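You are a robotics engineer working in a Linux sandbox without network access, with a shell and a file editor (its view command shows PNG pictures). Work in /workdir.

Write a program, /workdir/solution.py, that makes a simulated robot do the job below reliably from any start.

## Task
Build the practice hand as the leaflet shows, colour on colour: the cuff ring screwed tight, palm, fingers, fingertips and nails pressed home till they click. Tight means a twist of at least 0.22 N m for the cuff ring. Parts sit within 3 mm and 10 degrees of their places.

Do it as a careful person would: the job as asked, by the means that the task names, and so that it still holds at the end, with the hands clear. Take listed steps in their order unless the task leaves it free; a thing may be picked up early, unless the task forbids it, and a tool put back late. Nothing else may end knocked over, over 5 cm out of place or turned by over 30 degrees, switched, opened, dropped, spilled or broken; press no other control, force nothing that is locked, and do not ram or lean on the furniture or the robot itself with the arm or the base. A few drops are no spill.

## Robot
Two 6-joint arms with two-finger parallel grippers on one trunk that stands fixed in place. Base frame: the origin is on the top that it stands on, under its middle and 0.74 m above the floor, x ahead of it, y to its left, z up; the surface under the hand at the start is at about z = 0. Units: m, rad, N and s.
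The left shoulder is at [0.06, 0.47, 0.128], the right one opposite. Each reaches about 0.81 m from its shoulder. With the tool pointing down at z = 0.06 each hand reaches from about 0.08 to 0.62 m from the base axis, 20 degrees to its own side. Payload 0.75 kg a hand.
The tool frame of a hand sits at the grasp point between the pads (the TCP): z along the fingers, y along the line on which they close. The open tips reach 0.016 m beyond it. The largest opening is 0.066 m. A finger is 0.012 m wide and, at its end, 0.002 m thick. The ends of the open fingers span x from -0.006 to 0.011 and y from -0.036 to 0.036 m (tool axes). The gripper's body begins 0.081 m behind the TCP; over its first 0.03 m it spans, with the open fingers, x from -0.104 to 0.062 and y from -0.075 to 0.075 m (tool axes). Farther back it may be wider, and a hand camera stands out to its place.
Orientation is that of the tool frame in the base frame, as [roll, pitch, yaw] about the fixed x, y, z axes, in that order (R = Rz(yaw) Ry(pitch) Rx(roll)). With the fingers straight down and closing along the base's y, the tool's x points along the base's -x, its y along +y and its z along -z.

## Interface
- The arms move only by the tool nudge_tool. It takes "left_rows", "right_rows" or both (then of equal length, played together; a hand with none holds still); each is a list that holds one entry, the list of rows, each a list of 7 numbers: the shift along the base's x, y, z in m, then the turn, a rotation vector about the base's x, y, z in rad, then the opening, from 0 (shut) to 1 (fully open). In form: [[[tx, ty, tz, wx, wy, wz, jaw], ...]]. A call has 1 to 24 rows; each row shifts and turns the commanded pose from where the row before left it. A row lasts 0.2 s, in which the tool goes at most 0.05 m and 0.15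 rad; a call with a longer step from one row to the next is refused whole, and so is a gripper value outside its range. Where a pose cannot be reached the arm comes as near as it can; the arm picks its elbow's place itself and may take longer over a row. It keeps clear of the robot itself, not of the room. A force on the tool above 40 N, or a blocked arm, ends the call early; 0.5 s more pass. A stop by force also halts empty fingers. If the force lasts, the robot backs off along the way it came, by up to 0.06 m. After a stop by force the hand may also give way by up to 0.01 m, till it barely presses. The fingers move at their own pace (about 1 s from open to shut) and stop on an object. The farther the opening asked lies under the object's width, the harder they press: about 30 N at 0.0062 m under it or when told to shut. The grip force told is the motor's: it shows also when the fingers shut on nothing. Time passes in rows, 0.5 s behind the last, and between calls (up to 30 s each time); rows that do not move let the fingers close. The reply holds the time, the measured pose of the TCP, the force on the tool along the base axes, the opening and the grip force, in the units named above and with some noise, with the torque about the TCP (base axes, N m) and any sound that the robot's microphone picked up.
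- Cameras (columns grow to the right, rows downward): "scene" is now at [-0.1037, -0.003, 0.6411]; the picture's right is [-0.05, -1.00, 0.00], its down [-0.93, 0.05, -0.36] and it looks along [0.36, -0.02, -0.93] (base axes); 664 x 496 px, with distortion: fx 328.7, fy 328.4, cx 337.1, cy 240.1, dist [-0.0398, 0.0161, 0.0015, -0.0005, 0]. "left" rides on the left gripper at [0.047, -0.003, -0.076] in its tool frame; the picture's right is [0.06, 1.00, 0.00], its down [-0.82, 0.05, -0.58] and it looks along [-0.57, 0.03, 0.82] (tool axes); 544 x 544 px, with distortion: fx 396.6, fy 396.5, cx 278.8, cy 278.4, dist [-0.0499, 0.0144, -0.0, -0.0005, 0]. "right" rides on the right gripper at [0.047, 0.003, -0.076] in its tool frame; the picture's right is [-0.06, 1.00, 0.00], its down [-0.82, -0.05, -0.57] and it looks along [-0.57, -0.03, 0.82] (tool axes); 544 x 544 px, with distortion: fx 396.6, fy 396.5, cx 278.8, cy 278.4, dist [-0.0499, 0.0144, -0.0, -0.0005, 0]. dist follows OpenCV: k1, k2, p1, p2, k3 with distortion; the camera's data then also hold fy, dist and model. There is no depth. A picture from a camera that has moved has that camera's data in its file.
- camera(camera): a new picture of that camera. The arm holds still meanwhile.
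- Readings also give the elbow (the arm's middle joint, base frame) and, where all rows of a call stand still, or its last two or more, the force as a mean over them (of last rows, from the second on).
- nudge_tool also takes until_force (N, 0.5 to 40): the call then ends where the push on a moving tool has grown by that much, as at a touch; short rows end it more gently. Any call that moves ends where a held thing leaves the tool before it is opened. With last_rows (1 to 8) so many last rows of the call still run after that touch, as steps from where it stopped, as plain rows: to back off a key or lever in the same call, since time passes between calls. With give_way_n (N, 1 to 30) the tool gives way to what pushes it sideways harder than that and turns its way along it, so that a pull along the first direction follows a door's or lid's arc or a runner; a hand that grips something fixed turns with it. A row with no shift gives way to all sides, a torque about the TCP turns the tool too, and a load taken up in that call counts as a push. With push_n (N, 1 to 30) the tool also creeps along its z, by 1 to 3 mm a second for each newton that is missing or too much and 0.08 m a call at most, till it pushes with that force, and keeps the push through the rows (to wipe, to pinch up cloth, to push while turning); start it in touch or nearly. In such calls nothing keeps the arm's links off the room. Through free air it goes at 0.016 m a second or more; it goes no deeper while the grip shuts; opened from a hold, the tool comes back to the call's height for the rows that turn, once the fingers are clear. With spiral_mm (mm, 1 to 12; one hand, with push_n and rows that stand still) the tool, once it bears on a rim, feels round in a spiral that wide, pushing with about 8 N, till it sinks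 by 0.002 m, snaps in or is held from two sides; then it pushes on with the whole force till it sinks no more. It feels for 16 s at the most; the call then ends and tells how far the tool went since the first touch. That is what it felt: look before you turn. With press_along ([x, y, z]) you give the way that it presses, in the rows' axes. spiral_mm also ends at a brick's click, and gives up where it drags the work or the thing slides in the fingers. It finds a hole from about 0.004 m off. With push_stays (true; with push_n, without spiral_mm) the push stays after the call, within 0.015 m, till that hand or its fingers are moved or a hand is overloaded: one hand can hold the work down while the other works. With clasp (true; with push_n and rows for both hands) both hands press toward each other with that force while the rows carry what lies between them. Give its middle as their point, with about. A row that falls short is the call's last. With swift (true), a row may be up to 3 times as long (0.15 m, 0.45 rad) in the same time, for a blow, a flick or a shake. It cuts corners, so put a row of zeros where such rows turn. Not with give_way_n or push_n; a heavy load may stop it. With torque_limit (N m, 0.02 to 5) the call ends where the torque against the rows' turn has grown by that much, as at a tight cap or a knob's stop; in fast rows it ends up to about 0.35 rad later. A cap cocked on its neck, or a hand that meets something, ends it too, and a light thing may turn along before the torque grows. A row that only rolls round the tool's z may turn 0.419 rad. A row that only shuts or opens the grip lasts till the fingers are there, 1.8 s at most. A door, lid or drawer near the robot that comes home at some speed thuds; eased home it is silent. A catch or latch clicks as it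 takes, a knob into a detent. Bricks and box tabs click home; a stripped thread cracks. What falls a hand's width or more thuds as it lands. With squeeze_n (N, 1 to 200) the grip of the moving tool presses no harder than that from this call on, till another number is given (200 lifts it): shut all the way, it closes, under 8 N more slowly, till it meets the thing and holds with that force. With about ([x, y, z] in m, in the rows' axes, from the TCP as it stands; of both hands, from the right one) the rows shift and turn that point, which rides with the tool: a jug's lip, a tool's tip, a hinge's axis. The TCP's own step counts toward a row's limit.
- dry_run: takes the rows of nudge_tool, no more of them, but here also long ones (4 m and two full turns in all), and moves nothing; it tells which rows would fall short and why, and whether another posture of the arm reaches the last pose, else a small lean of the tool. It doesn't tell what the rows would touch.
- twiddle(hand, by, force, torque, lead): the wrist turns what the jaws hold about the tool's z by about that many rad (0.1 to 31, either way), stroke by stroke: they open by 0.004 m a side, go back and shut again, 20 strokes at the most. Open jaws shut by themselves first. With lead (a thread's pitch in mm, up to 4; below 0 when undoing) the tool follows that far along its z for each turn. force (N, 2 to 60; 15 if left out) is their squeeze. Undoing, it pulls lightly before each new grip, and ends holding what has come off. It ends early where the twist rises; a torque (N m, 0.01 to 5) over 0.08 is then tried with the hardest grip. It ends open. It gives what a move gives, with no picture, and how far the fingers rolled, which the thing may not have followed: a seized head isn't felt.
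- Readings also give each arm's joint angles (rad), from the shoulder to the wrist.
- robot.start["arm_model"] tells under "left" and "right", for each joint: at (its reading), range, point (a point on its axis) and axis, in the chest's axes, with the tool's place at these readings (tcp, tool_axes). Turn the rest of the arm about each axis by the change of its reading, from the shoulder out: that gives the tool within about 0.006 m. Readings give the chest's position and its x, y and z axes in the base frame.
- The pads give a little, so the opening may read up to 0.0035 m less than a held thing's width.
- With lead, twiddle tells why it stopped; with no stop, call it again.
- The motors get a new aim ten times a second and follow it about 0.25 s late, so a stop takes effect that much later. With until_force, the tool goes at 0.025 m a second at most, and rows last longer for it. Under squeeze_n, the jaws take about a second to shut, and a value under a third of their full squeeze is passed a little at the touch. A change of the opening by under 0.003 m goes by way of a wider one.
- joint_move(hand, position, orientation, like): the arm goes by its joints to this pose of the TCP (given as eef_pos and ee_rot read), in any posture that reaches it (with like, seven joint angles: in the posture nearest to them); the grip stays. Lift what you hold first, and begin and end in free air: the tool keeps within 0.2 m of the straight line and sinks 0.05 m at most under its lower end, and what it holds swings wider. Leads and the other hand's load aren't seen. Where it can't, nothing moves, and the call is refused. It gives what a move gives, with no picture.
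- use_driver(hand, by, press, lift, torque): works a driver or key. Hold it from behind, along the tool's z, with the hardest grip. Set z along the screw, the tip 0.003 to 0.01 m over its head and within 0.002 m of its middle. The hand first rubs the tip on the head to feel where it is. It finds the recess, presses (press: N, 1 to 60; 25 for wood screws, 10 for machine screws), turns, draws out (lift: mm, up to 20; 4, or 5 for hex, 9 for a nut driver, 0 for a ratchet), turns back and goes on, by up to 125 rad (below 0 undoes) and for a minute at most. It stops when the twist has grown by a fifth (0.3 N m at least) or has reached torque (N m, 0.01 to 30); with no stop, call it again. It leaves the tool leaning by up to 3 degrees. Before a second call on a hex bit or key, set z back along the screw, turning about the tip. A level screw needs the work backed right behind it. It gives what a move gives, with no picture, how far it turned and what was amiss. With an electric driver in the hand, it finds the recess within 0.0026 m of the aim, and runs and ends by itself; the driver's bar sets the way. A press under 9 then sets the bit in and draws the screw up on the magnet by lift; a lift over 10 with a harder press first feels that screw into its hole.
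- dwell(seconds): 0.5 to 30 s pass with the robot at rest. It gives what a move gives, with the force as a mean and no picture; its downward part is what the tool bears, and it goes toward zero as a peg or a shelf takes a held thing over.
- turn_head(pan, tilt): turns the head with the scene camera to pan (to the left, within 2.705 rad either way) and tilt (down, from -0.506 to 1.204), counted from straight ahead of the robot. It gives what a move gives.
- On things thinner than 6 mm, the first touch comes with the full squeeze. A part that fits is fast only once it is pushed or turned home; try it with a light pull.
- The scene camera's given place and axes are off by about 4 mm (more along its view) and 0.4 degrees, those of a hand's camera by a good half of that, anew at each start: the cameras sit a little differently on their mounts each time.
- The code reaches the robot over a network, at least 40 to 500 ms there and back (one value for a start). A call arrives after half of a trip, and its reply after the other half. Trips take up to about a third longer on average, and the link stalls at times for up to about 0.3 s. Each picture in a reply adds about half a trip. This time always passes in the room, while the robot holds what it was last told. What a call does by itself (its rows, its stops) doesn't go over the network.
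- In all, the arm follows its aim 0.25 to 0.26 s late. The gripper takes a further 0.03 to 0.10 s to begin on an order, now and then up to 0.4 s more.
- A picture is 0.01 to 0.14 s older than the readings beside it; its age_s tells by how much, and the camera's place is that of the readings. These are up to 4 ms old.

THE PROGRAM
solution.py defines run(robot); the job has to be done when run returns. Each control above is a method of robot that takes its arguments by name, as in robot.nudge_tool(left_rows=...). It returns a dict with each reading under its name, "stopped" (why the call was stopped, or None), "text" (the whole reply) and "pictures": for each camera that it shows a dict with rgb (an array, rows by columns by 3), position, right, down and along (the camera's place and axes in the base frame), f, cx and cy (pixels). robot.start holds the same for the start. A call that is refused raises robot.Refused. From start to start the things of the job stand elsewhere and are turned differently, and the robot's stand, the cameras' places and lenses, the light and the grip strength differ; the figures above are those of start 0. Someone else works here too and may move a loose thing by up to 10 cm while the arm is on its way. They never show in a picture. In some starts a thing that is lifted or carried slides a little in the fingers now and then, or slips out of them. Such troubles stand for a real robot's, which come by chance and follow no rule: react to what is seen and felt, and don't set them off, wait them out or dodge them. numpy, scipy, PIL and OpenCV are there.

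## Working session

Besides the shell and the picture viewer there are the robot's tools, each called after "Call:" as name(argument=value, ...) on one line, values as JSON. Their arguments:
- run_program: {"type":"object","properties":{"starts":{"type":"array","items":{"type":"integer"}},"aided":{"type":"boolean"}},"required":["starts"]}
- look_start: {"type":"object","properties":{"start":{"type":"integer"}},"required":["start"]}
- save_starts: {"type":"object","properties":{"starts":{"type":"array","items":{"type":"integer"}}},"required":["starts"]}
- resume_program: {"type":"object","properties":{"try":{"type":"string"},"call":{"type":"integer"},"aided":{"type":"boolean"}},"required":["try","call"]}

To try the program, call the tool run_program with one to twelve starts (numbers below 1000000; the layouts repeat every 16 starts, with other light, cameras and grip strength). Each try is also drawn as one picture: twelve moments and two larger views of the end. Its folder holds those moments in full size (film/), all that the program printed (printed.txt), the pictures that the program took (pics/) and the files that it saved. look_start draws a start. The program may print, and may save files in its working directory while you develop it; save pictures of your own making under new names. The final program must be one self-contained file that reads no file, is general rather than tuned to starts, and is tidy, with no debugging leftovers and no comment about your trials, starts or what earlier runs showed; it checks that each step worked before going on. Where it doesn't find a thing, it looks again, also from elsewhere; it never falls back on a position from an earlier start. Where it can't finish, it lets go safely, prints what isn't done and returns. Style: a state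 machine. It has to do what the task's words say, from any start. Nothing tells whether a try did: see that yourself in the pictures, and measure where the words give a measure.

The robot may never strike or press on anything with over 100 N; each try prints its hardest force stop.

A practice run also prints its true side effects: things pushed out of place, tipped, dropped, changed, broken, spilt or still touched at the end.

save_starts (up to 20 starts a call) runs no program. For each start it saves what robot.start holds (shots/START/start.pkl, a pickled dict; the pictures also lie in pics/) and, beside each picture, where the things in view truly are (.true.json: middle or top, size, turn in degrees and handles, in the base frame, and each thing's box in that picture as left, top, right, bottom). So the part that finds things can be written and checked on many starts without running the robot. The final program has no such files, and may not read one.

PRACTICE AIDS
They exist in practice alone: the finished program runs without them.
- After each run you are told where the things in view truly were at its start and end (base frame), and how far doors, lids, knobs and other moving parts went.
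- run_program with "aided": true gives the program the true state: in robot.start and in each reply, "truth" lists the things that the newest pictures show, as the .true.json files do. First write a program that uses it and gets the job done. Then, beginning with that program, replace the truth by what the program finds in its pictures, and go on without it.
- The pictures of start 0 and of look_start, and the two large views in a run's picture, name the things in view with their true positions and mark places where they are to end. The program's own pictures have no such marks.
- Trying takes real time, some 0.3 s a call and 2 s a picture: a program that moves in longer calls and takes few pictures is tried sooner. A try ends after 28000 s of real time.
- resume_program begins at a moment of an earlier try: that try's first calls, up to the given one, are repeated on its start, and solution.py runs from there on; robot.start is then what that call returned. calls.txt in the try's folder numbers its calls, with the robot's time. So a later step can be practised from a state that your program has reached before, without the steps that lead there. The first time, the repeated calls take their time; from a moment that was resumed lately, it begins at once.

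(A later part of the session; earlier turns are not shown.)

```bash
cd /workdir; ls; wc -l src/*.py dev.py; cat src/a_geo.py src/b_shape.py
```

```text
__pycache__
an.py
ba.pkl
dev.py
dim.json
dim0.py
leaflets.pkl
lib0.py
lv.py
mont.py
old
pics
rec.py
runs
shots
solution.py
src
start0
t.py
t2.py
v
    95 src/a_geo.py
   247 src/b_shape.py
   296 src/c_see.py
   277 src/d_arm.py
   214 src/e_world.py
   207 src/f_space.py
   254 src/g_plan.py
   228 src/h_find.py
    72 src/i_move.py
   221 src/j_survey.py
   108 dev.py
  2219 total
import re
from collections import Counter, namedtuple
from enum import Enum
from functools import lru_cache

import cv2
import numpy as np
from scipy.sparse.csgraph import dijkstra
from scipy.spatial import ConvexHull
from scipy.spatial.transform import Rotation

MM = 0.001
DEG = np.pi / 180
UP = np.array([0.0, 0.0, 1.0])


# ---------------------------------------------------------------- geometry

def rot(vector):
    return cv2.Rodrigues(np.asarray(vector, float))[0]


def rotvec(matrix):
    return Rotation.from_matrix(matrix).as_rotvec()


def rot_about(axis, angle):
    i, j = (axis + 1) % 3, (axis + 2) % 3
    R = np.zeros(np.shape(angle) + (3, 3))
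    R[..., axis, axis] = 1
    R[..., i, i] = R[..., j, j] = np.cos(angle)
    R[..., j, i], R[..., i, j] = np.sin(angle), -np.sin(angle)
    return R


def rot_x(angle):
    return rot_about(0, angle)


def rot_y(angle):
    return rot_about(1, angle)


def rot_z(angle):
    return rot_about(2, angle)


def pose(position=(0, 0, 0), turn=np.eye(3)):
    """One pose, or many."""
    T = np.zeros(np.broadcast_shapes(np.shape(position)[:-1], turn.shape[:-2]) + (4, 4))
    T[..., :3, :3], T[..., :3, 3], T[..., 3, 3] = turn, position, 1
    return T


def inv(T):
    return pose(-T[:3, :3].T @ T[:3, 3], T[:3, :3].T)


def carry(T, points):
    points = np.asarray(points, float)
    return points @ np.swapaxes(T[..., :3, :3], -1, -2) + (T[:3, 3] if T.ndim == 2 else T[..., None, :3, 3])


def shifted(T, by):
    return pose(T[..., :3, 3] + by, T[..., :3, :3])


def nudged(T, step):
    """T shifted by step[:3] and turned by step[3:] about its own origin."""
    return pose(T[:3, 3] + step[:3], rot(step[3:]) @ T[:3, :3])


def gap(A, B):
    """The step that takes B to A."""
    return np.r_[A[:3, 3] - B[:3, 3], rotvec(A[:3, :3] @ B[:3, :3].T)]


def norm(v):
    return np.linalg.norm(v, axis=-1)


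def wrap(a):
    return (a + np.pi) % (2 * np.pi) - np.pi


def heading(v):
    return np.arctan2(v[1], v[0])


def level(a):
    return np.array([np.cos(a), np.sin(a), 0.0])


def tilt_of(T):
    return np.arccos(np.clip(T[2, 2], -1, 1))
# ---------------------------------------------------------------- shapes of the parts (mm)
# A part's frame: origin under its socket, z up, the thumb toward -x, the nails toward -y.

ANY, SKIN, WHITE, DARK, METAL, HOLE, RED, YELLOW, GREEN, BLUE, PURPLE, GOLD, JAW = range(13)
COLOURS = ("red", "yellow", "green", "blue", "purple")
PAINT = dict(zip(COLOURS, (RED, YELLOW, GREEN, BLUE, PURPLE)))


class Shape:
    """A stack of convex slabs and flat faces. Pieces of one surface have no edge between them.
    For keeping clear of it there are coarser blocks: middle, half sizes and the corners' radius."""

    def __init__(self):
        self.chunks, self.pieces, self.blocks, self.count, self.surfaces = [], [], [], 0, 0

    def block(self, rings, rounded):
        first = 0
        for k in range(1, len(rings)):
            if k == len(rings) - 1 or abs(rings[k][0, 2] - rings[first][0, 2]) >= 14:
                points = np.concatenate(rings[first:k + 1]) * MM
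                half = np.ptp(points, axis=0) / 2
                self.blocks.append(np.r_[points.min(0) + half, half, half[:2].min() * rounded])
                first = k

    def surface(self):
        self.surfaces += 1
        return self.surfaces

    def add(self, points, stuff, surface=None, normal=(0, 0, 0), height=None, trust=1.0):
        points = np.asarray(points, float) * MM
        height = points[:, 2].mean() if height is None else height * MM
        self.chunks.append(points)
        self.pieces.append((self.count, self.count + len(points), stuff,
                            surface or self.surface(), height, trust, *normal))
        self.count += len(points)

    def loft(self, rings, stuff, cap=None, trust=1.0):
        surface = self.surface()
        self.block(rings, 1)
        for low, high in zip(rings, rings[1:]):
            self.add(np.r_[low, high], stuff, surface, trust=trust)
        if cap is not None:
            self.add(rings[-1], cap, normal=UP, trust=trust)

    def prism(self, rings, stuff, trust=1.0):
        """A loft of few corners (counterclockwise), with an edge round every face."""
        self.block(rings, 0)
        for low, high in zip(rings, rings[1:]):
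            for a in range(len(low)):
                quad = np.array([low[a - 1], low[a], high[a], high[a - 1]])
                self.add(quad, stuff, normal=np.cross(quad[1] - quad[0], quad[3] - quad[0]),
                         height=rings[-1][0, 2], trust=trust)
        self.add(rings[-1], stuff, normal=UP, trust=trust)

    def peg(self, x, y, z, size):
        wide, narrow, deep, high, bevel = size
        self.prism([key(x, y, z, wide, narrow, deep), key(x, y, z + high - bevel, wide, narrow, deep),
                    key(x, y, z + high, wide - 2.4 * bevel, narrow - 1.6 * bevel, deep - 2 * bevel)], WHITE)

    def socket(self, rim, stuff, size):
        self.add(rim, stuff, normal=-UP)
        self.add(key(0, 0, -0.02, size[0] + 2, size[1] + 1.6, size[2] + 1.6), ANY, normal=-UP, trust=0.5)

    def done(self):
        self.points = np.concatenate(self.chunks)
        table = np.array(self.pieces, float)
        self.start, self.end, self.stuff, self.surface_of = table[:, :4].T.astype(int)
        self.height, self.trust, self.normal = table[:, 4], table[:, 5], table[:, 6:]
        self.low, self.high = self.points.min(0), self.points.max(0)
        self.middle = (self.low + self.high) / 2
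        self.blocks = np.array(self.blocks)
        return self


def oval(z, rx, ry=None, x=0.0, y=0.0, corners=40):
    a = np.arange(corners) * 2 * np.pi / corners
    swell = 1 + (np.pi / corners) ** 2 / 3
    ry = rx if ry is None else ry
    return np.c_[x + swell * rx * np.cos(a), y + swell * ry * np.sin(a), np.full(corners, z)]


def key(x, y, z, wide, narrow, deep):
    return np.array([[x - wide / 2, y - deep / 2, z], [x + wide / 2, y - deep / 2, z],
                     [x + narrow / 2, y + deep / 2, z], [x - narrow / 2, y + deep / 2, z]])


def box(x, y, z, wide, deep):
    return key(x, y, z, wide, wide, deep)


def base_shape(covered):
    radius, high, boss, top = DIM["base"]
    s = Shape()
    s.loft([oval(0, radius, corners=90), oval(high, radius, corners=90)], DARK, DARK)
    s.loft([oval(high, boss), oval(top, boss)], ANY, trust=0.1)
    s.add(oval(top, boss, corners=60), METAL, normal=UP)
    if "wrist" not in covered:
        s.peg(0, 0, top, DIM["base peg"])
    return s.done()


def wrist_shape(covered):
    flange, thick, rx0, ry0, rx1, ry1, rx2, ry2, top = DIM["wrist"]
    s = Shape()
    s.loft([oval(0, flange), oval(thick, flange)], SKIN, SKIN)
    s.socket(oval(0, flange), SKIN, DIM["base peg"])
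    at = np.linspace(0, 1, 7)
    rx, ry = (np.polyval(np.polyfit([0, 0.5, 1], r, 2), at) for r in ((rx0, rx1, rx2), (ry0, ry1, ry2)))
    s.loft([oval(thick + (top - thick) * t, a, b) for t, a, b in zip(at, rx, ry)], SKIN, SKIN)
    if not covered:
        s.peg(0, 0, top, DIM["wrist peg"])
    return s.done()


def ring_shape(covered):
    grip, grip_high, outer, inner, high = DIM["ring"]
    s = Shape()
    s.loft([oval(0, grip, corners=60), oval(grip_high, grip, corners=60),
            oval(high, outer, corners=60)], GOLD, GOLD)
    s.add(oval(high + 0.02, inner, corners=60), ANY, normal=UP)
    return s.done()


def palm_shape(covered):
    s = Shape()
    for limb in ("palm body", "palm thumb"):
        rings = [oval(z, (x1 - x0) / 2, ry, (x0 + x1) / 2, y) for z, x0, x1, ry, y in DIM[limb]]
        s.loft(rings, SKIN, trust=0.05)
        if limb == "palm body":
            s.socket(rings[0], SKIN, DIM["wrist peg"])
    for colour in COLOURS:
        x, z, radius = DIM[colour + " stub"]
        band = z - DIM["band"][0]
        s.loft([oval(band - d, radius, x=x) for d in (8, 4, 0)], SKIN, trust=0.1)
        s.loft([oval(band, radius, x=x), oval(z, radius, x=x)], PAINT[colour], PAINT[colour])
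        if colour + " finger" not in covered:
            s.peg(x, 0, z, DIM["peg"])
    return s.done()


def finger_shape(colour, covered):
    foot, head, bend, top = DIM[colour + " finger"]
    band = DIM["band"][1]
    s = Shape()
    s.loft([oval(0, foot), oval(band, foot)], PAINT[colour])
    s.socket(oval(0, foot), PAINT[colour], DIM["peg"])
    rings = [oval(band, foot)]
    for t, wide, share, deep in DIM["finger profile"]:
        radius = foot + (head - foot) * t
        rings.append(oval(band + (top - band) * t, radius * wide, radius * deep, bend * share))
    s.loft(rings + [oval(top, head, x=bend)], SKIN, SKIN)
    if not covered:
        s.peg(bend, 0, top, DIM["peg"])
    return s.done()


def tip_shape(colour, covered):
    foot, radius, shelf, top, cut, slot = DIM[colour + " tip"]
    band = DIM["band"][1]
    dome, belly, slot_wide, slot_deep = DIM["tip"]
    s = Shape()
    s.loft([oval(0, foot), oval(band, foot)], PAINT[colour])
    s.socket(oval(0, foot), PAINT[colour], DIM["peg"])
    rings = [oval(band + (shelf - band) * t, foot + (radius - foot) * t + belly * 4 * t * (1 - t))
             for t in np.linspace(0, 1, 6)]
    surface, flat = s.surface(), s.surface()
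    s.block([rings[0], rings[-1]], 1)
    for low, high in zip(rings, rings[1:]):
        s.add(np.r_[low, high], SKIN, surface)
    s.add(rings[-1], SKIN, normal=UP)
    if not covered:
        s.add(box(0, -slot, shelf + 0.02, slot_wide, slot_deep), HOLE, normal=UP)
    neck = top - dome * radius
    steps = [(shelf, radius), ((shelf + neck) / 2, radius)]
    steps += [(neck + dome * radius * np.sin(a), radius * np.cos(a)) for a in np.arange(0, 85, 12) * DEG]
    rings = [np.maximum(oval(z, r), [-99, -cut, 0]) for z, r in steps]
    s.block(rings[:4], 0.8)
    s.block(rings[3:], 1)
    chords = [box(0, -cut, z, 2 * np.sqrt(max(r * r - cut * cut, 0)), 0) for z, r in steps]
    for k in range(len(steps) - 1):
        s.add(np.r_[rings[k], rings[k + 1], chords[k], chords[k + 1]], SKIN, surface)
        if k < 8:
            s.add(np.r_[chords[k], chords[k + 1]], SKIN, flat, normal=(0, -1, 0),
                  height=(steps[k][0] + steps[k + 1][0]) / 2 + 0.01)
    return s.done()


def nail_shape(colour, covered):
    """Its origin is the middle of the tab's root."""
    wide, front = DIM[colour + " nail"]
    back, backing, backing_wide, tab_wide, tab_deep, tab_long, curve = DIM["nail"]
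    s = Shape()
    if not covered:
        s.prism([box(0, 0, -tab_long, tab_wide, tab_deep), box(0, 0, 0, tab_wide, tab_deep)], SKIN)

    def arc(z, half, y):
        x = np.linspace(-1, 1, 9) * half
        return np.c_[x, y - front + x * x / (curve * wide), np.full(9, z)]

    arcs = [arc(z, share * wide / 2, y) for z, share, y in DIM["nail profile"]]
    shell, skin = s.surface(), s.surface()
    half = backing_wide * wide / 2
    s.block([arcs[0], np.concatenate(arcs)], 0.5)
    for k, (low, high) in enumerate(zip(arcs, arcs[1:])):
        z0, z1 = low[0, 2], high[0, 2]
        s.add(np.r_[low, high, low + (0, 0.8, 0), high + (0, 0.8, 0)], PAINT[colour], shell, height=(z0 + z1) / 2)
        if k < 3:
            block = np.concatenate([box(0, back - 0.5, z, 2 * half, 1) for z in (z0, backing if k == 2 else z1)])
            for side in (-1, 1):
                s.add(block, SKIN, skin, normal=(0, side, 0), height=(z0 + z1) / 2 + 0.01 * side, trust=0.5)
    s.add(np.r_[arc(backing, half - 0.5, 1.0), box(0, back - 0.5, backing, 2 * half, 1)], SKIN, normal=(0, 1, 0.1),
          height=14, trust=0.2)
    return s.done()


def board_shape(nails):
    long, wide, high = DIM["board"]
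    s = Shape()
    s.prism([box(0, 0, z, long, wide - 2.7 * nails) for z in (0, high)], DARK, trust=0.25)
    if nails:
        pitch, row, block_wide, block_deep, top = DIM["nail board"]
        for k in range(-2, 3):
            s.prism([box(k * pitch, row, z, block_wide, block_deep) for z in (high, top)], WHITE)
        s.peg(*DIM["palm peg"][:2], high, DIM["palm peg"][2:])
    else:
        pitch, row = DIM["finger board"]
        for k in range(-2, 3):
            for y in (-row, row):
                s.peg(k * pitch, y, high, DIM["board peg"])
    return s.done()


def leaflet_shape():
    wide, high, lean = DIM["leaflet"]
    s = Shape()
    s.prism([box(0, 4, z, wide, 8) for z in (0, high)], WHITE, trust=0)
    return s.done()


def jaws_shape(width):
    """Both gripper fingers in the tool's frame."""
    s = Shape()
    for side in (-1, 1):
        rings = [np.array([[x, side * (width / MM / 2 + y), z] for x in (x0, x1) for y in (inner, outer)])
                 for z, x0, x1, inner, outer in DIM["jaw"]]
        s.loft(rings, JAW)
    return s.done()
```

```bash
cd /workdir; cat src/c_see.py
```

```text
# ---------------------------------------------------------------- pictures

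# For each stuff: hue (degrees in the log-colour plane), its tolerance, least and most
# colourfulness, least and most brightness against the table.
LOOKS = np.array([
    (0, 999, -9, 9, -9, 9),          # any
    (-38, 19, 0.16, 1.15, 0.1, 9),   # skin
    (0, 999, -9, 0.2, 0.33, 9),      # white
    (0, 999, -9, 0.28, -9, 0.6),     # dark
    (0, 999, -9, 0.22, -9, 9),       # metal
    (0, 999, -9, 9, -9, 0.55),       # hole
    (3, 22, 0.36, 9, -9, 9),         # red
    (-78, 18, 0.46, 9, 0.1, 9),      # yellow
    (-150, 38, 0.2, 9, -9, 9),       # green
    (122, 38, 0.24, 9, -9, 9),       # blue
    (54, 28, 0.26, 9, -9, 9),        # purple
    (-76, 18, 0.3, 9, -9, 9),        # gold
    (0, 999, -9, 0.28, -9, 0.4),     # jaw
], np.float32)


GAMMA = 2.0


def ramp(x, width):
    return np.clip(0.5 + x / width, 0, 1)


def camera_pose(picture):
    axes = np.column_stack([picture[k] for k in ("right", "down", "along")])
    return pose(picture["position"], Rotation.from_matrix(axes).as_matrix())


class View:
    """One picture, white-balanced. Its camera has the pose eye on a carrier."""

    def __init__(self, picture, carrier, eye):
        self.carrier, self.eye = carrier, eye
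        self.f = np.array([picture["f"], picture.get("fy", picture["f"])])
        self.centre = np.array([picture["cx"], picture["cy"]])
        self.dist = np.array(picture.get("dist", np.zeros(5)), float)
        rgb = np.asarray(picture["rgb"], np.float32)[..., :3]
        self.size = np.array(rgb.shape[1::-1])
        sample = rgb[::4, ::4].reshape(-1, 3) + 1
        pale = sample[(sample.max(1) < 1.22 * sample.min(1)) & (sample.max(1) < 252)]
        bright = pale[pale.sum(1) >= 0.8 * np.percentile(pale.sum(1), 92)] if len(pale) > 200 else sample
        self.white = np.median(bright, axis=0)
        self.rgb = cv2.GaussianBlur(rgb * (200 / self.white).astype(np.float32), (0, 0), 0.6)
        self.masks = {}

    @property
    def T(self):
        return self.carrier.T @ self.eye

    def pixels(self, points):
        """Where points in the camera's frame show."""
        x, y = (points[:, :2] / np.maximum(points[:, 2:], 0.01)).T
        k1, k2, p1, p2 = self.dist[:4]
        r = np.minimum(x * x + y * y, 2.0)
        k = 1 + k1 * r + k2 * r * r
        return self.centre + self.f * np.c_[x * k + 2 * p1 * x * y + p2 * (r + 2 * x * x),
                                            y * k + 2 * p2 * x * y + p1 * (r + 2 * y * y)]

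    def project(self, points):
        return self.pixels(carry(inv(self.T), np.atleast_2d(points)))

    def rays(self, pixels):
        K = np.array([[self.f[0], 0, self.centre[0]], [0, self.f[1], self.centre[1]], [0, 0, 1]])
        xy = cv2.undistortPoints(np.array(pixels, float).reshape(-1, 1, 2), K, self.dist)[:, 0]
        rays = np.c_[xy, np.ones(len(xy))] @ self.T[:3, :3].T
        return rays / norm(rays)[:, None]

    def on_plane(self, pixels, z):
        rays = self.rays(pixels)
        return self.T[:3, 3] + rays * ((z - self.T[2, 3]) / np.minimum(rays[:, 2:], -0.02))

    def mask(self, stuff):
        if stuff not in self.masks:
            if "traits" not in self.masks:
                self.masks["traits"] = traits(self.rgb)
            self.masks[stuff] = likeness(self.masks["traits"], LOOKS[stuff])
        return self.masks[stuff]


def traits(rgb):
    logs = np.log(np.maximum(rgb, 0) + 8)
    a, b = logs[..., 0] - logs[..., 1], logs[..., 2] - logs[..., 1]
    return np.degrees(np.arctan2(b, a)), np.hypot(a, b), rgb.mean(-1) / 200


def likeness(seen, look):
    hue, strength, light = seen
    off = np.abs((hue - look[0] + 180) % 360 - 180)
    return (ramp(look[1] - off, 10) * ramp(strength - look[2], 0.12) * ramp(look[3] - strength, 0.15)
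            * ramp(light - look[4], 0.12) * ramp(look[5] - light, 0.2))


class Body:
    """A shape at a pose: in the base frame, or in the frame of what it is on (a body or a hand)."""

    def __init__(self, shape, T, on=None):
        self.shape, self.T, self.on = shape, T, on
        self.mute = False
        self.match = self.seen = 0.0

    @property
    def place(self):
        return self.T if self.on is None else self.on.place @ self.T

    def chain(self):
        return [self] + ([] if self.on is None else self.on.chain())

    def shift(self, step):
        self.T = nudged(self.T, step)


class Drawing:
    """The bodies as the view should show them, painted far to near."""

    def __init__(self, view, bodies):
        clouds, rows, count = [], [], 0
        for b, body in enumerate(bodies):
            s, T = body.shape, inv(view.T) @ body.place
            eye = inv(T)[:3, 3]
            cloud = carry(T, s.points)
            facing = ((eye - s.points[s.start]) * s.normal).sum(1) >= 0
            shown = facing & (np.minimum.reduceat(cloud[:, 2], s.start) > 0.012)
            far = np.abs(s.height - eye[2]) - (s.stuff == JAW)
            rows.append(np.c_[far, s.start + count, s.end + count, s.stuff, s.surface_of + 1000 * b,
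                              s.trust * (not body.mute), np.full(len(far), b)][shown])
            clouds.append(cloud)
            count += len(cloud)
        self.cloud = np.concatenate(clouds)
        self.first = np.cumsum([0] + [len(c) for c in clouds])
        self.uv = np.clip(view.pixels(self.cloud), -1500, 2000).astype(np.float32)
        rows = np.concatenate(rows)
        rows = np.r_[[[9, 0, 0, ANY, -1, 0, -1]], rows[np.argsort(-rows[:, 0], kind="stable")]]
        self.stuff, self.surface, self.body = rows[:, [3, 4, 6]].T.astype(int)
        self.trust = rows[:, 5]
        self.ranks = np.zeros(view.size[::-1], np.uint16)
        self.hulls = []
        fixed = np.round(self.uv * 16).astype(np.int32)
        for rank, (start, end) in enumerate(rows[1:, 1:3].astype(int).tolist(), 1):
            hull = cv2.convexHull(self.uv[start:end], returnPoints=False)[:, 0] + start
            cv2.fillConvexPoly(self.ranks, fixed[hull], rank, 8, 4)
            if self.trust[rank] > 0 and len(hull) > 2:
                self.hulls.append((rank, hull))

    def rank_at(self, uv):
        u, v = np.round(uv).astype(int).T
        return self.ranks[np.clip(v, 0, self.ranks.shape[0] - 1), np.clip(u, 0, self.ranks.shape[1] - 1)]

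    def edges(self, pitch=3.0):
        """Points along the visible edges, with their outward normals and the stuff on both sides."""
        if not self.hulls:
            return None
        a = np.concatenate([h for _, h in self.hulls])
        sizes = np.array([len(h) for _, h in self.hulls])
        following = np.arange(1, len(a) + 1)
        following[np.cumsum(sizes) - 1] -= sizes
        b, rank = a[following], np.repeat([r for r, _ in self.hulls], sizes)
        along = (self.uv[b] - self.uv[a]).astype(float)
        length = norm(along) + 1e-9
        reach = np.cumsum(length)
        at = np.arange(pitch / 2, reach[-1], pitch)
        k = np.searchsorted(reach, at)
        t = (1 - (reach[k] - at) / length[k])[:, None]
        a, b, rank = a[k], b[k], rank[k]
        uv = self.uv[a] + t * along[k]
        normal = along[k][:, ::-1] * (1, -1) / length[k][:, None]
        inner, outer = self.rank_at(uv - 1.2 * normal), self.rank_at(uv + 1.6 * normal)
        keep = ((self.surface[inner] == self.surface[rank]) & (outer < rank)
                & (self.surface[outer] != self.surface[rank])
                & (self.stuff[self.rank_at(uv + 5 * normal)] != JAW)
                & (uv > 6).all(1) & (uv < np.array(self.ranks.shape[::-1]) - 7).all(1))
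        a, b, t, rank, outer = a[keep], b[keep], t[keep], rank[keep], outer[keep]
        return dict(uv=uv[keep], normal=normal[keep], point=self.cloud[a] * (1 - t) + self.cloud[b] * t,
                    inside=self.stuff[rank], outside=self.stuff[outer], trust=self.trust[rank],
                    body=self.body[rank], corners=(a, b, t))


def find_edges(view, edges, reach):
    """How far along its normal each edge point truly shows (pixels), and how sure that is."""
    steps = np.arange(-reach - 3, reach + 3.1, 0.5, dtype=np.float32)
    line = edges["uv"][:, None] + steps[None, :, None] * edges["normal"][:, None]
    side = edges["normal"][:, None, ::-1] * (1, -1)
    colours = sum(cv2.remap(view.rgb, (line + k * side).astype(np.float32), None, cv2.INTER_LINEAR,
                            borderMode=cv2.BORDER_REPLICATE) for k in (-1, 0, 1)) / 3
    n = len(steps)
    light = (np.maximum(colours, 0) / 200) ** GAMMA
    slope = norm(light[:, 7:n - 3] - light[:, 3:n - 7])
    contrast = norm(colours[:, 7:n - 3] - colours[:, 3:n - 7])[:, 1:-1]
    seen = traits(colours)
    inner = likeness(seen, LOOKS[edges["inside"]].T[..., None])
    outer = likeness(seen, LOOKS[edges["outside"]].T[..., None])
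    unknown = ((edges["outside"] == ANY) & np.isin(edges["inside"], (SKIN, DARK, GOLD)))[:, None]
    outer = np.where(unknown, 1 - 0.7 * inner, outer)
    mid, before, after = slope[:, 1:-1], slope[:, :-2], slope[:, 2:]
    fits = (0.08 + 0.92 * np.maximum(inner[:, 2:n - 10], inner[:, :n - 12])) \
        * (0.08 + 0.92 * np.maximum(outer[:, 10:n - 2], outer[:, 12:]))
    score = (mid >= before) * (mid > after) * contrast ** 2 / (contrast ** 2 + 18 ** 2) * fits
    best = np.argmax(score * np.exp(-0.7 * (steps[6:-6] / reach) ** 2), axis=1)
    row = np.arange(len(best))
    mid, before, after = mid[row, best], before[row, best], after[row, best]
    offset = steps[6:-6][best] + 0.25 * np.clip((after - before) / (2 * mid - before - after + 1e-6), -1, 1)
    return offset, score[row, best]


def pixel_gradient(view, edges):
    """Pixels along each edge's normal for a metre that its point moves in the camera's frame."""
    X = edges["point"]
    xy = X[:, :2] / X[:, 2:]
    n = edges["normal"] * view.f / X[:, 2:] * (1 + 2 * view.dist[0] * (xy ** 2).sum(1, keepdims=True))
    return np.c_[n, -(n * xy).sum(1)]


def sway_of(loose, points, moved):
    """How the points move in the base frame as the loose things do; moved says which thing carries which."""
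    J = np.zeros((len(points), 3, 6 * len(loose)))
    for k, thing in enumerate(loose):
        rows, place = moved[k] != 0, thing.place
        axes = place[:3, :3] @ thing.T[:3, :3].T
        J[rows, :, 6 * k:6 * k + 3] = axes
        J[rows, :, 6 * k + 3:6 * k + 6] = np.cross(axes.T, points[rows, None] - place[:3, 3]).transpose(0, 2, 1)
        J[rows, :, 6 * k:6 * k + 6] *= moved[k][rows, None, None]
    return J


def fit(view, bodies, loose, prior, reaches, starts=None):
    """Moves the loose things till the bodies' edges lie on the picture's. The first of them carries
    the camera; prior is their joint covariance. Gives the whole step and the new covariance.
    A body's outline may show a little stouter or slimmer than drawn: that says nothing of its distance."""
    starts = starts or [thing.T for thing in loose]
    size, extra = 6 * len(loose), 2 * len(bodies)
    moves = np.array([[thing in body.chain() for body in bodies] for thing in loose], float)
    moves[0] -= 1
    H0 = np.eye(size + extra)
    H0[:size, :size] = np.linalg.inv(prior)
    H = H0
    for body in bodies:
        body.match = body.seen = 0.0
    for reach in reaches:
        edges = Drawing(view, bodies).edges()
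        if edges is None or len(edges["uv"]) < 8:
            break
        offset, score = find_edges(view, edges, reach)
        g = pixel_gradient(view, edges) @ view.T[:3, :3].T
        J = np.zeros((len(g), size + extra))
        J[:, :size] = np.einsum("ni,nij->nj", g, sway_of(loose, carry(view.T, edges["point"]), moves[:, edges["body"]]))
        skin = edges["inside"] == SKIN
        J[np.arange(len(g)), size + 2 * edges["body"] + skin] = (
            (edges["outside"] != edges["inside"]) * np.hypot(0.25, np.where(skin, 0.15, 0.04) * MM * norm(g)))
        pull = H0[:, :size] @ np.concatenate([gap(T0, thing.T) for T0, thing in zip(starts, loose)])
        step = np.zeros(size + extra)
        for width in np.array([0.8, 0.5, 0.3, 0.3]) * reach:
            w = score * edges["trust"] / (1 + ((offset - J @ step) / width) ** 2) ** 2
            H = H0 + J.T @ (J * w[:, None])
            step = np.linalg.solve(H, pull + J.T @ (w * offset))
        for k, thing in enumerate(loose):
            thing.T = nudged(thing.T, step[6 * k:6 * k + 6])
        good = np.minimum(score / 0.4, 1) * np.exp(-0.5 * ((offset - J @ step) / 0.8) ** 2)
        plain = edges["trust"] * np.where(edges["inside"] == edges["outside"], 0.25, 1)
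        for k, body in enumerate(bodies):
            rows = edges["body"] == k
            body.seen = plain[rows].sum()
            body.match = (good * plain)[rows].sum() / (body.seen + 1e-6)
    return np.concatenate([gap(thing.T, T0) for T0, thing in zip(starts, loose)]), np.linalg.inv(H)[:size, :size]


def slide(view, bodies, moving, reach):
    """The shift in the picture, up to reach pixels, that best lays the moving bodies' colours on it."""
    drawing = Drawing(view, bodies)
    stuff = drawing.stuff[drawing.ranks]
    shown = np.array([not b.mute and b in moving for b in bodies] + [False])[drawing.body][drawing.ranks]
    if shown.sum() < 20:
        return np.zeros(2), 0.0
    x, y, w, h = cv2.boundingRect(cv2.dilate(shown.astype(np.uint8), np.ones((13, 13), np.uint8)))
    stuff, shown = stuff[y:y + h, x:x + w], shown[y:y + h, x:x + w]
    total, full = 0.0, 1e-6
    for kind in np.unique(stuff[shown]):
        if kind in (ANY, METAL, HOLE) or kind == WHITE and SKIN in stuff[shown]:
            continue
        inside = ((stuff == kind) & shown).astype(np.uint8)
        around = cv2.dilate(inside, np.ones((11, 11), np.uint8)) * (stuff != kind) * (stuff != JAW)
        core = cv2.erode(inside, np.ones((15, 15), np.uint8))
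        weight = 3.0 if RED <= kind <= PURPLE else 1.0 if kind != DARK else 0.5
        pattern = weight * (inside - 0.8 * core - 0.6 * around).astype(np.float32)
        seen = cv2.copyMakeBorder(view.mask(kind), reach, reach, reach, reach, cv2.BORDER_REPLICATE)
        total = total + cv2.matchTemplate(seen[y:y + h + 2 * reach, x:x + w + 2 * reach], pattern, cv2.TM_CCORR)
        full += pattern[pattern > 0].sum()
    if np.isscalar(total):
        return np.zeros(2), 0.0
    steps = np.arange(-reach, reach + 1) / reach
    score = total / full - 0.12 * (steps[:, None] ** 2 + steps ** 2)
    v, u = np.unravel_index(np.argmax(score), score.shape)
    return np.array([u - reach, v - reach], float), total[v, u] / full
```

```bash
cd /workdir; cat src/d_arm.py
```

```text
# ---------------------------------------------------------------- the arms

UPPER_ARM = np.array([0.05955, 0.0, 0.3])
FOREARM, HAND = 0.3, 0.2
LOWEST = np.array([-3.05, -1.81, 0.04, -3.05, 0.15, -3.05])
HIGHEST = np.array([3.05, 1.22, 3.1, 3.05, 2.199, 3.05])
STIFFNESS = np.array([43.0, 265.0, 227.0, 10.0, 37.0, 10.4])       # N m per rad
SLACK = np.array([0.32, 0.36, 0.48, 0.13, 0.14, 0.26]) * DEG       # what a joint's friction holds back
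SAG = np.array([0.0, -0.5, -0.55, 0.0, -0.1, 0.0]) * DEG           # and what the arm's weight does
OPENING = 0.066
DOWN = np.diag([-1.0, 1.0, -1.0])


class Trouble(Exception):
    """A step did not go as planned."""


class Unreachable(Trouble):
    """No way leads there."""


def links(shoulder, q):
    """The tool's pose, and a point on each joint's axis and that axis."""
    waist = rot_z(q[..., 0])
    upper = waist @ rot_y(q[..., 1])
    fore = upper @ rot_y(q[..., 2]) @ rot_z(q[..., 3])
    tool = fore @ rot_y(q[..., 4]) @ rot_z(q[..., 5])
    elbow = shoulder + upper @ UPPER_ARM
    wrist = elbow + FOREARM * fore[..., 2]
    root = shoulder + 0 * elbow
    return (pose(wrist + HAND * tool[..., 2], tool), np.stack([root, root, elbow, wrist, wrist, wrist], -2),
            np.stack([waist[..., 2], waist[..., 1], waist[..., 1], fore[..., 2], fore[..., 1], tool[..., 2]], -2))


def jacobian(shoulder, q, point):
    _, points, axes = links(shoulder, q)
    return np.r_[np.cross(axes, point - points).T, axes.T]


def joints_for(shoulder, T):
    """The joint angles for one pose or many; NaN where the arm is too short."""
    R = T[..., :3, :3]
    w = T[..., :3, 3] - HAND * R[..., 2] - shoulder
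    waist, out = np.arctan2(w[..., 1], w[..., 0]), np.hypot(w[..., 0], w[..., 1])
    upper, crook = norm(UPPER_ARM), np.arctan2(UPPER_ARM[0], UPPER_ARM[2])
    c = ((w * w).sum(-1) - upper ** 2 - FOREARM ** 2) / (2 * upper * FOREARM)
    bend = np.arccos(np.where(np.abs(c) < 1, c, np.nan))
    lift = np.arctan2(out, w[..., 2]) - np.arctan2(FOREARM * np.sin(bend), upper + FOREARM * np.cos(bend))
    cw, sw, cp, sp = np.cos(waist), np.sin(waist), np.cos(lift + bend), np.sin(lift + bend)
    x, y, z = (np.einsum("...i,...ij->...j", np.stack(axis, -1), R)
               for axis in ((cw * cp, sw * cp, -sp), (-sw, cw, 0 * cw), (cw * sp, sw * sp, cp)))
    return np.stack([waist, lift - crook, bend + crook, np.arctan2(y[..., 2], x[..., 2]),
                     np.arccos(np.clip(z[..., 2], -1, 1)), np.arctan2(z[..., 1], -z[..., 0])], -1)


def leeway(q):
    """How far the joints are from their limits, a stretched elbow counting as one."""
    return np.nan_to_num(np.minimum(np.minimum(q - LOWEST, HIGHEST - q).min(-1), q[..., 2] - 0.5), nan=-9)


class Belief:
    """The joint covariance of all that is estimated. Each owner holds its own mean and can shift it."""

    def __init__(self):
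        self.slots, self.P = {}, np.zeros((0, 0))

    def reset(self, owner, spread):
        if owner not in self.slots:
            self.slots[owner] = slice(len(self.P), len(self.P) + len(spread))
            self.P = np.pad(self.P, (0, len(spread)))
        self.fade(owner, np.zeros(len(spread)), spread)

    def drop(self, owner):
        slot = self.slots.pop(owner)
        self.P = np.delete(np.delete(self.P, slot, 0), slot, 1)
        size = slot.stop - slot.start
        self.slots = {other: s if s.start < slot.start else slice(s.start - size, s.stop - size)
                      for other, s in self.slots.items()}

    def fade(self, owner, keep, spread):
        slot = self.slots[owner]
        self.P[slot] *= keep[:, None]
        self.P[:, slot] *= keep
        self.P[slot, slot] += covariance(spread)

    def loosen(self, owner, spread):
        self.fade(owner, np.ones(len(spread)), spread)

    def spread(self, owner):
        return np.sqrt(np.diag(self.P)[self.slots[owner]])

    def map(self, owners):
        """How the owners' poses follow from the state."""
        G = np.zeros((6 * len(owners), len(self.P)))
        for k, owner in enumerate(owners):
            G[6 * k:6 * k + 6, self.slots[owner]] = owner.sway()
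        return G

    def learn(self, G, prior, step, posterior):
        gain = np.linalg.solve(prior, G @ self.P).T
        self.P -= gain @ (prior - posterior) @ gain.T
        self.P = (self.P + self.P.T) / 2
        change = gain @ step
        for owner, slot in self.slots.items():
            owner.shift(change[slot])


def covariance(spread):
    spread = np.asarray(spread, float)
    return np.diag(spread ** 2) if spread.ndim == 1 else spread


class Arm:
    """One arm. T is the true pose of its jaws: the readings, with the errors learnt so far."""

    PLAY = 0.12 * DEG

    def __init__(self, robot, side, belief):
        self.robot, self.side, self.belief = robot, side, belief
        start = robot.start
        self.shoulder = np.array(start["chest position"]) + start["arm_model"][side]["point"][1]
        self.offsets, self.play, self.flange = np.zeros(6), np.zeros(6), pose([0.0016, 0.0009, 0.001])
        belief.reset(self, np.r_[np.array([1.5, 1, 1, 3.5, 2, 3]) * DEG, [self.PLAY] * 6,
                                 [1.2 * MM] * 3, [0.25 * DEG] * 3])
        self.sag, self.jaw, self.held, self.q, self.aim = SAG.copy(), 1.0, None, None, None
        self.jaws, self.clicked, self.refusals = Body(None, np.eye(4), self), False, []
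        self.take(start)
        self.eye = inv(self.told) @ camera_pose(start["pictures"][side])

    @property
    def place(self):
        return self.T

    def chain(self):
        return [self]

    def shift(self, step):
        self.offsets, self.play = self.offsets + step[:6], self.play + step[6:12]
        self.flange = nudged(self.flange, step[12:])
        self.T = self.pose_at(self.q)

    def sway(self):
        J = jacobian(self.shoulder, self.q + self.offsets, self.T[:3, 3])
        return np.c_[J, J, np.kron(np.eye(2), self.T[:3, :3])]

    def pose_at(self, q):
        return links(self.shoulder, q + self.offsets + self.play)[0] @ self.flange

    def joints_at(self, T):
        """The joint readings at which the jaws truly have this pose."""
        return joints_for(self.shoulder, T @ inv(self.flange)) - self.offsets - self.play

    def take(self, reply):
        self.reply = reply
        self.force, self.torque = np.array(reply[self.side + "_wrist_force"]), np.array(reply[self.side + "_torque"])
        self.width = reply[self.side + "_grip_width"]
        self.jaws.shape = jaws_shape(self.width)
        turn = Rotation.from_euler("xyz", reply[self.side + "_ee_rot"]).as_matrix()
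        self.is_at(pose(reply[self.side + "_eef_pos"], turn))

    def is_at(self, told):
        self.told = told
        q = joints_for(self.shoulder, told)
        if np.isnan(q).any():
            q = self.q
        if self.q is not None:
            keep = np.exp(-np.abs(q - self.q).max() / 0.15 - 0.01)
            self.play = self.play * keep
            self.belief.fade(self, np.r_[np.ones(6), [keep] * 6, np.ones(6)],
                             np.r_[[0.02 * DEG * (1 - keep)] * 6, [self.PLAY * np.sqrt(1 - keep ** 2)] * 6, np.zeros(6)])
        self.q = q
        self.T = self.pose_at(q)

    def call(self, tool, **arguments):
        self.take(getattr(self.robot, tool)(**arguments))
        self.listen(self.reply)

    def listen(self, reply):
        self.clicked |= re.search(r"heard:.*(snap|click)", reply["text"]) is not None

    def sync(self):
        """Sets the command to a known pose: the one at which the arm stays where it is."""
        self.aim = self.q + self.sag
        T = links(self.shoulder, self.aim)[0]
        try:
            self.call("joint_move", hand=self.side, position=T[:3, 3].tolist(),
                      orientation=Rotation.from_matrix(T[:3, :3]).as_euler("xyz").tolist(),
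                      like=self.reply[self.side + "_joint angles"])
        except self.robot.Refused:
            pass

    def send(self, rows, **options):
        """False if the torque limit ended the rows; any other stop is trouble."""
        for k in range(0, len(rows), 24):
            self.call("nudge_tool", **{self.side + "_rows": [np.array(rows[k:k + 24]).tolist()]}, **options)
            stop, text = self.reply["stopped"], self.reply["text"]
            if stop or "out of reach" in text:
                self.aim = self.q.copy()
                if "now the measured one" not in text:
                    self.sync()
                if not stop:
                    self.refusals.append(self.q)
                    raise Unreachable(f"the {self.side} arm would meet the robot")
                if "torque" not in stop:
                    raise Trouble(f"the {self.side} arm was stopped: {stop}")
                return False
        return True

    def command(self, aims, jaw=None, pace=1.0, rest=0, **options):
        """Takes the command through these joint angles."""
        self.jaw = self.jaw if jaw is None else jaw
        rows = []
        for a, b in zip([self.aim] + list(aims), aims):
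            count = 1
            while True:
                poses = links(self.shoulder, np.linspace(a, b, count + 1))[0]
                steps = np.array([gap(B, A) for A, B in zip(poses, poses[1:])])
                over = max(norm(steps[:, :3]).max() / 0.047, norm(steps[:, 3:]).max() / 0.143,
                           np.abs(b - a).max() / count / 0.2) / pace
                if over <= 1:
                    break
                count = int(np.ceil(count * over))
            rows += [np.r_[step, self.jaw] for step in steps]
        self.aim = np.array(aims[-1])
        return self.send(rows + [np.r_[np.zeros(6), self.jaw]] * rest, **options)

    def follow(self, path, free=True, **options):
        """Takes the joints through these readings, with the command ahead of their friction and sag.
        The sag is learnt from moves through free air."""
        aims, lag = [], self.aim - self.q
        for last, q in zip([self.q] + list(path), path):
            way = np.clip((q - last) / (0.12 * DEG), -1, 1)
            lag = lag + np.abs(way) * (self.sag + SLACK * np.sign(way) - lag)
            aims.append(q + lag)
        self.command(aims, **options)
        if free and np.abs(self.q - q).max() < 1.5 * DEG:
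            self.sag = self.sag + 0.3 * (q - self.q) * (np.abs(way) == 1)

    def line(self, T, pitch=0.02):
        """Joint readings along the straight way to T."""
        step = gap(T, self.T)
        count = int(np.ceil(max(norm(step[:3]) / pitch, norm(step[3:]) / (5 * pitch), 1)))
        return [self.joints_at(nudged(self.T, step * k / count)) for k in range(1, count + 1)]

    def go(self, T, pitch=0.02, **options):
        path = self.line(T, pitch)
        if leeway(np.array(path)).min() < -0.1:
            raise Unreachable(f"the {self.side} arm is at the end of a joint")
        self.follow(path, **options)

    def settle(self, T, point, tolerance, tries):
        """Repeats a move till this point of the tool is at its place."""
        for _ in range(tries):
            if norm((carry(T, point) - carry(self.T, point)) * (1, 1, 0.3)) < tolerance:
                break
            self.go(T)

    def push(self, point, force):
        """Adds a force at the point: each soft joint is commanded as far on as it will give."""
        self.command([self.aim + jacobian(self.shoulder, self.q, point)[:3].T @ force / STIFFNESS])

    def relax(self):
        self.command([self.q + self.sag])

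    def roll(self, angle, sink=0.0, **options):
        """Turns the last joint alone (clockwise, looking along the fingers), going down a little."""
        aim = joints_for(self.shoulder, shifted(links(self.shoulder, self.aim)[0], -sink * UP))
        return self.command([np.r_[aim[:5], self.aim[5] + angle]], **options)

    def grip(self, width):
        self.jaw = min(width / OPENING, 1.0)
        self.send([np.r_[np.zeros(6), self.jaw]] * 2)

    def picture(self):
        reply = self.robot.camera(camera=self.side)
        self.listen(reply)
        return View(reply["pictures"][self.side], self, self.eye)
```

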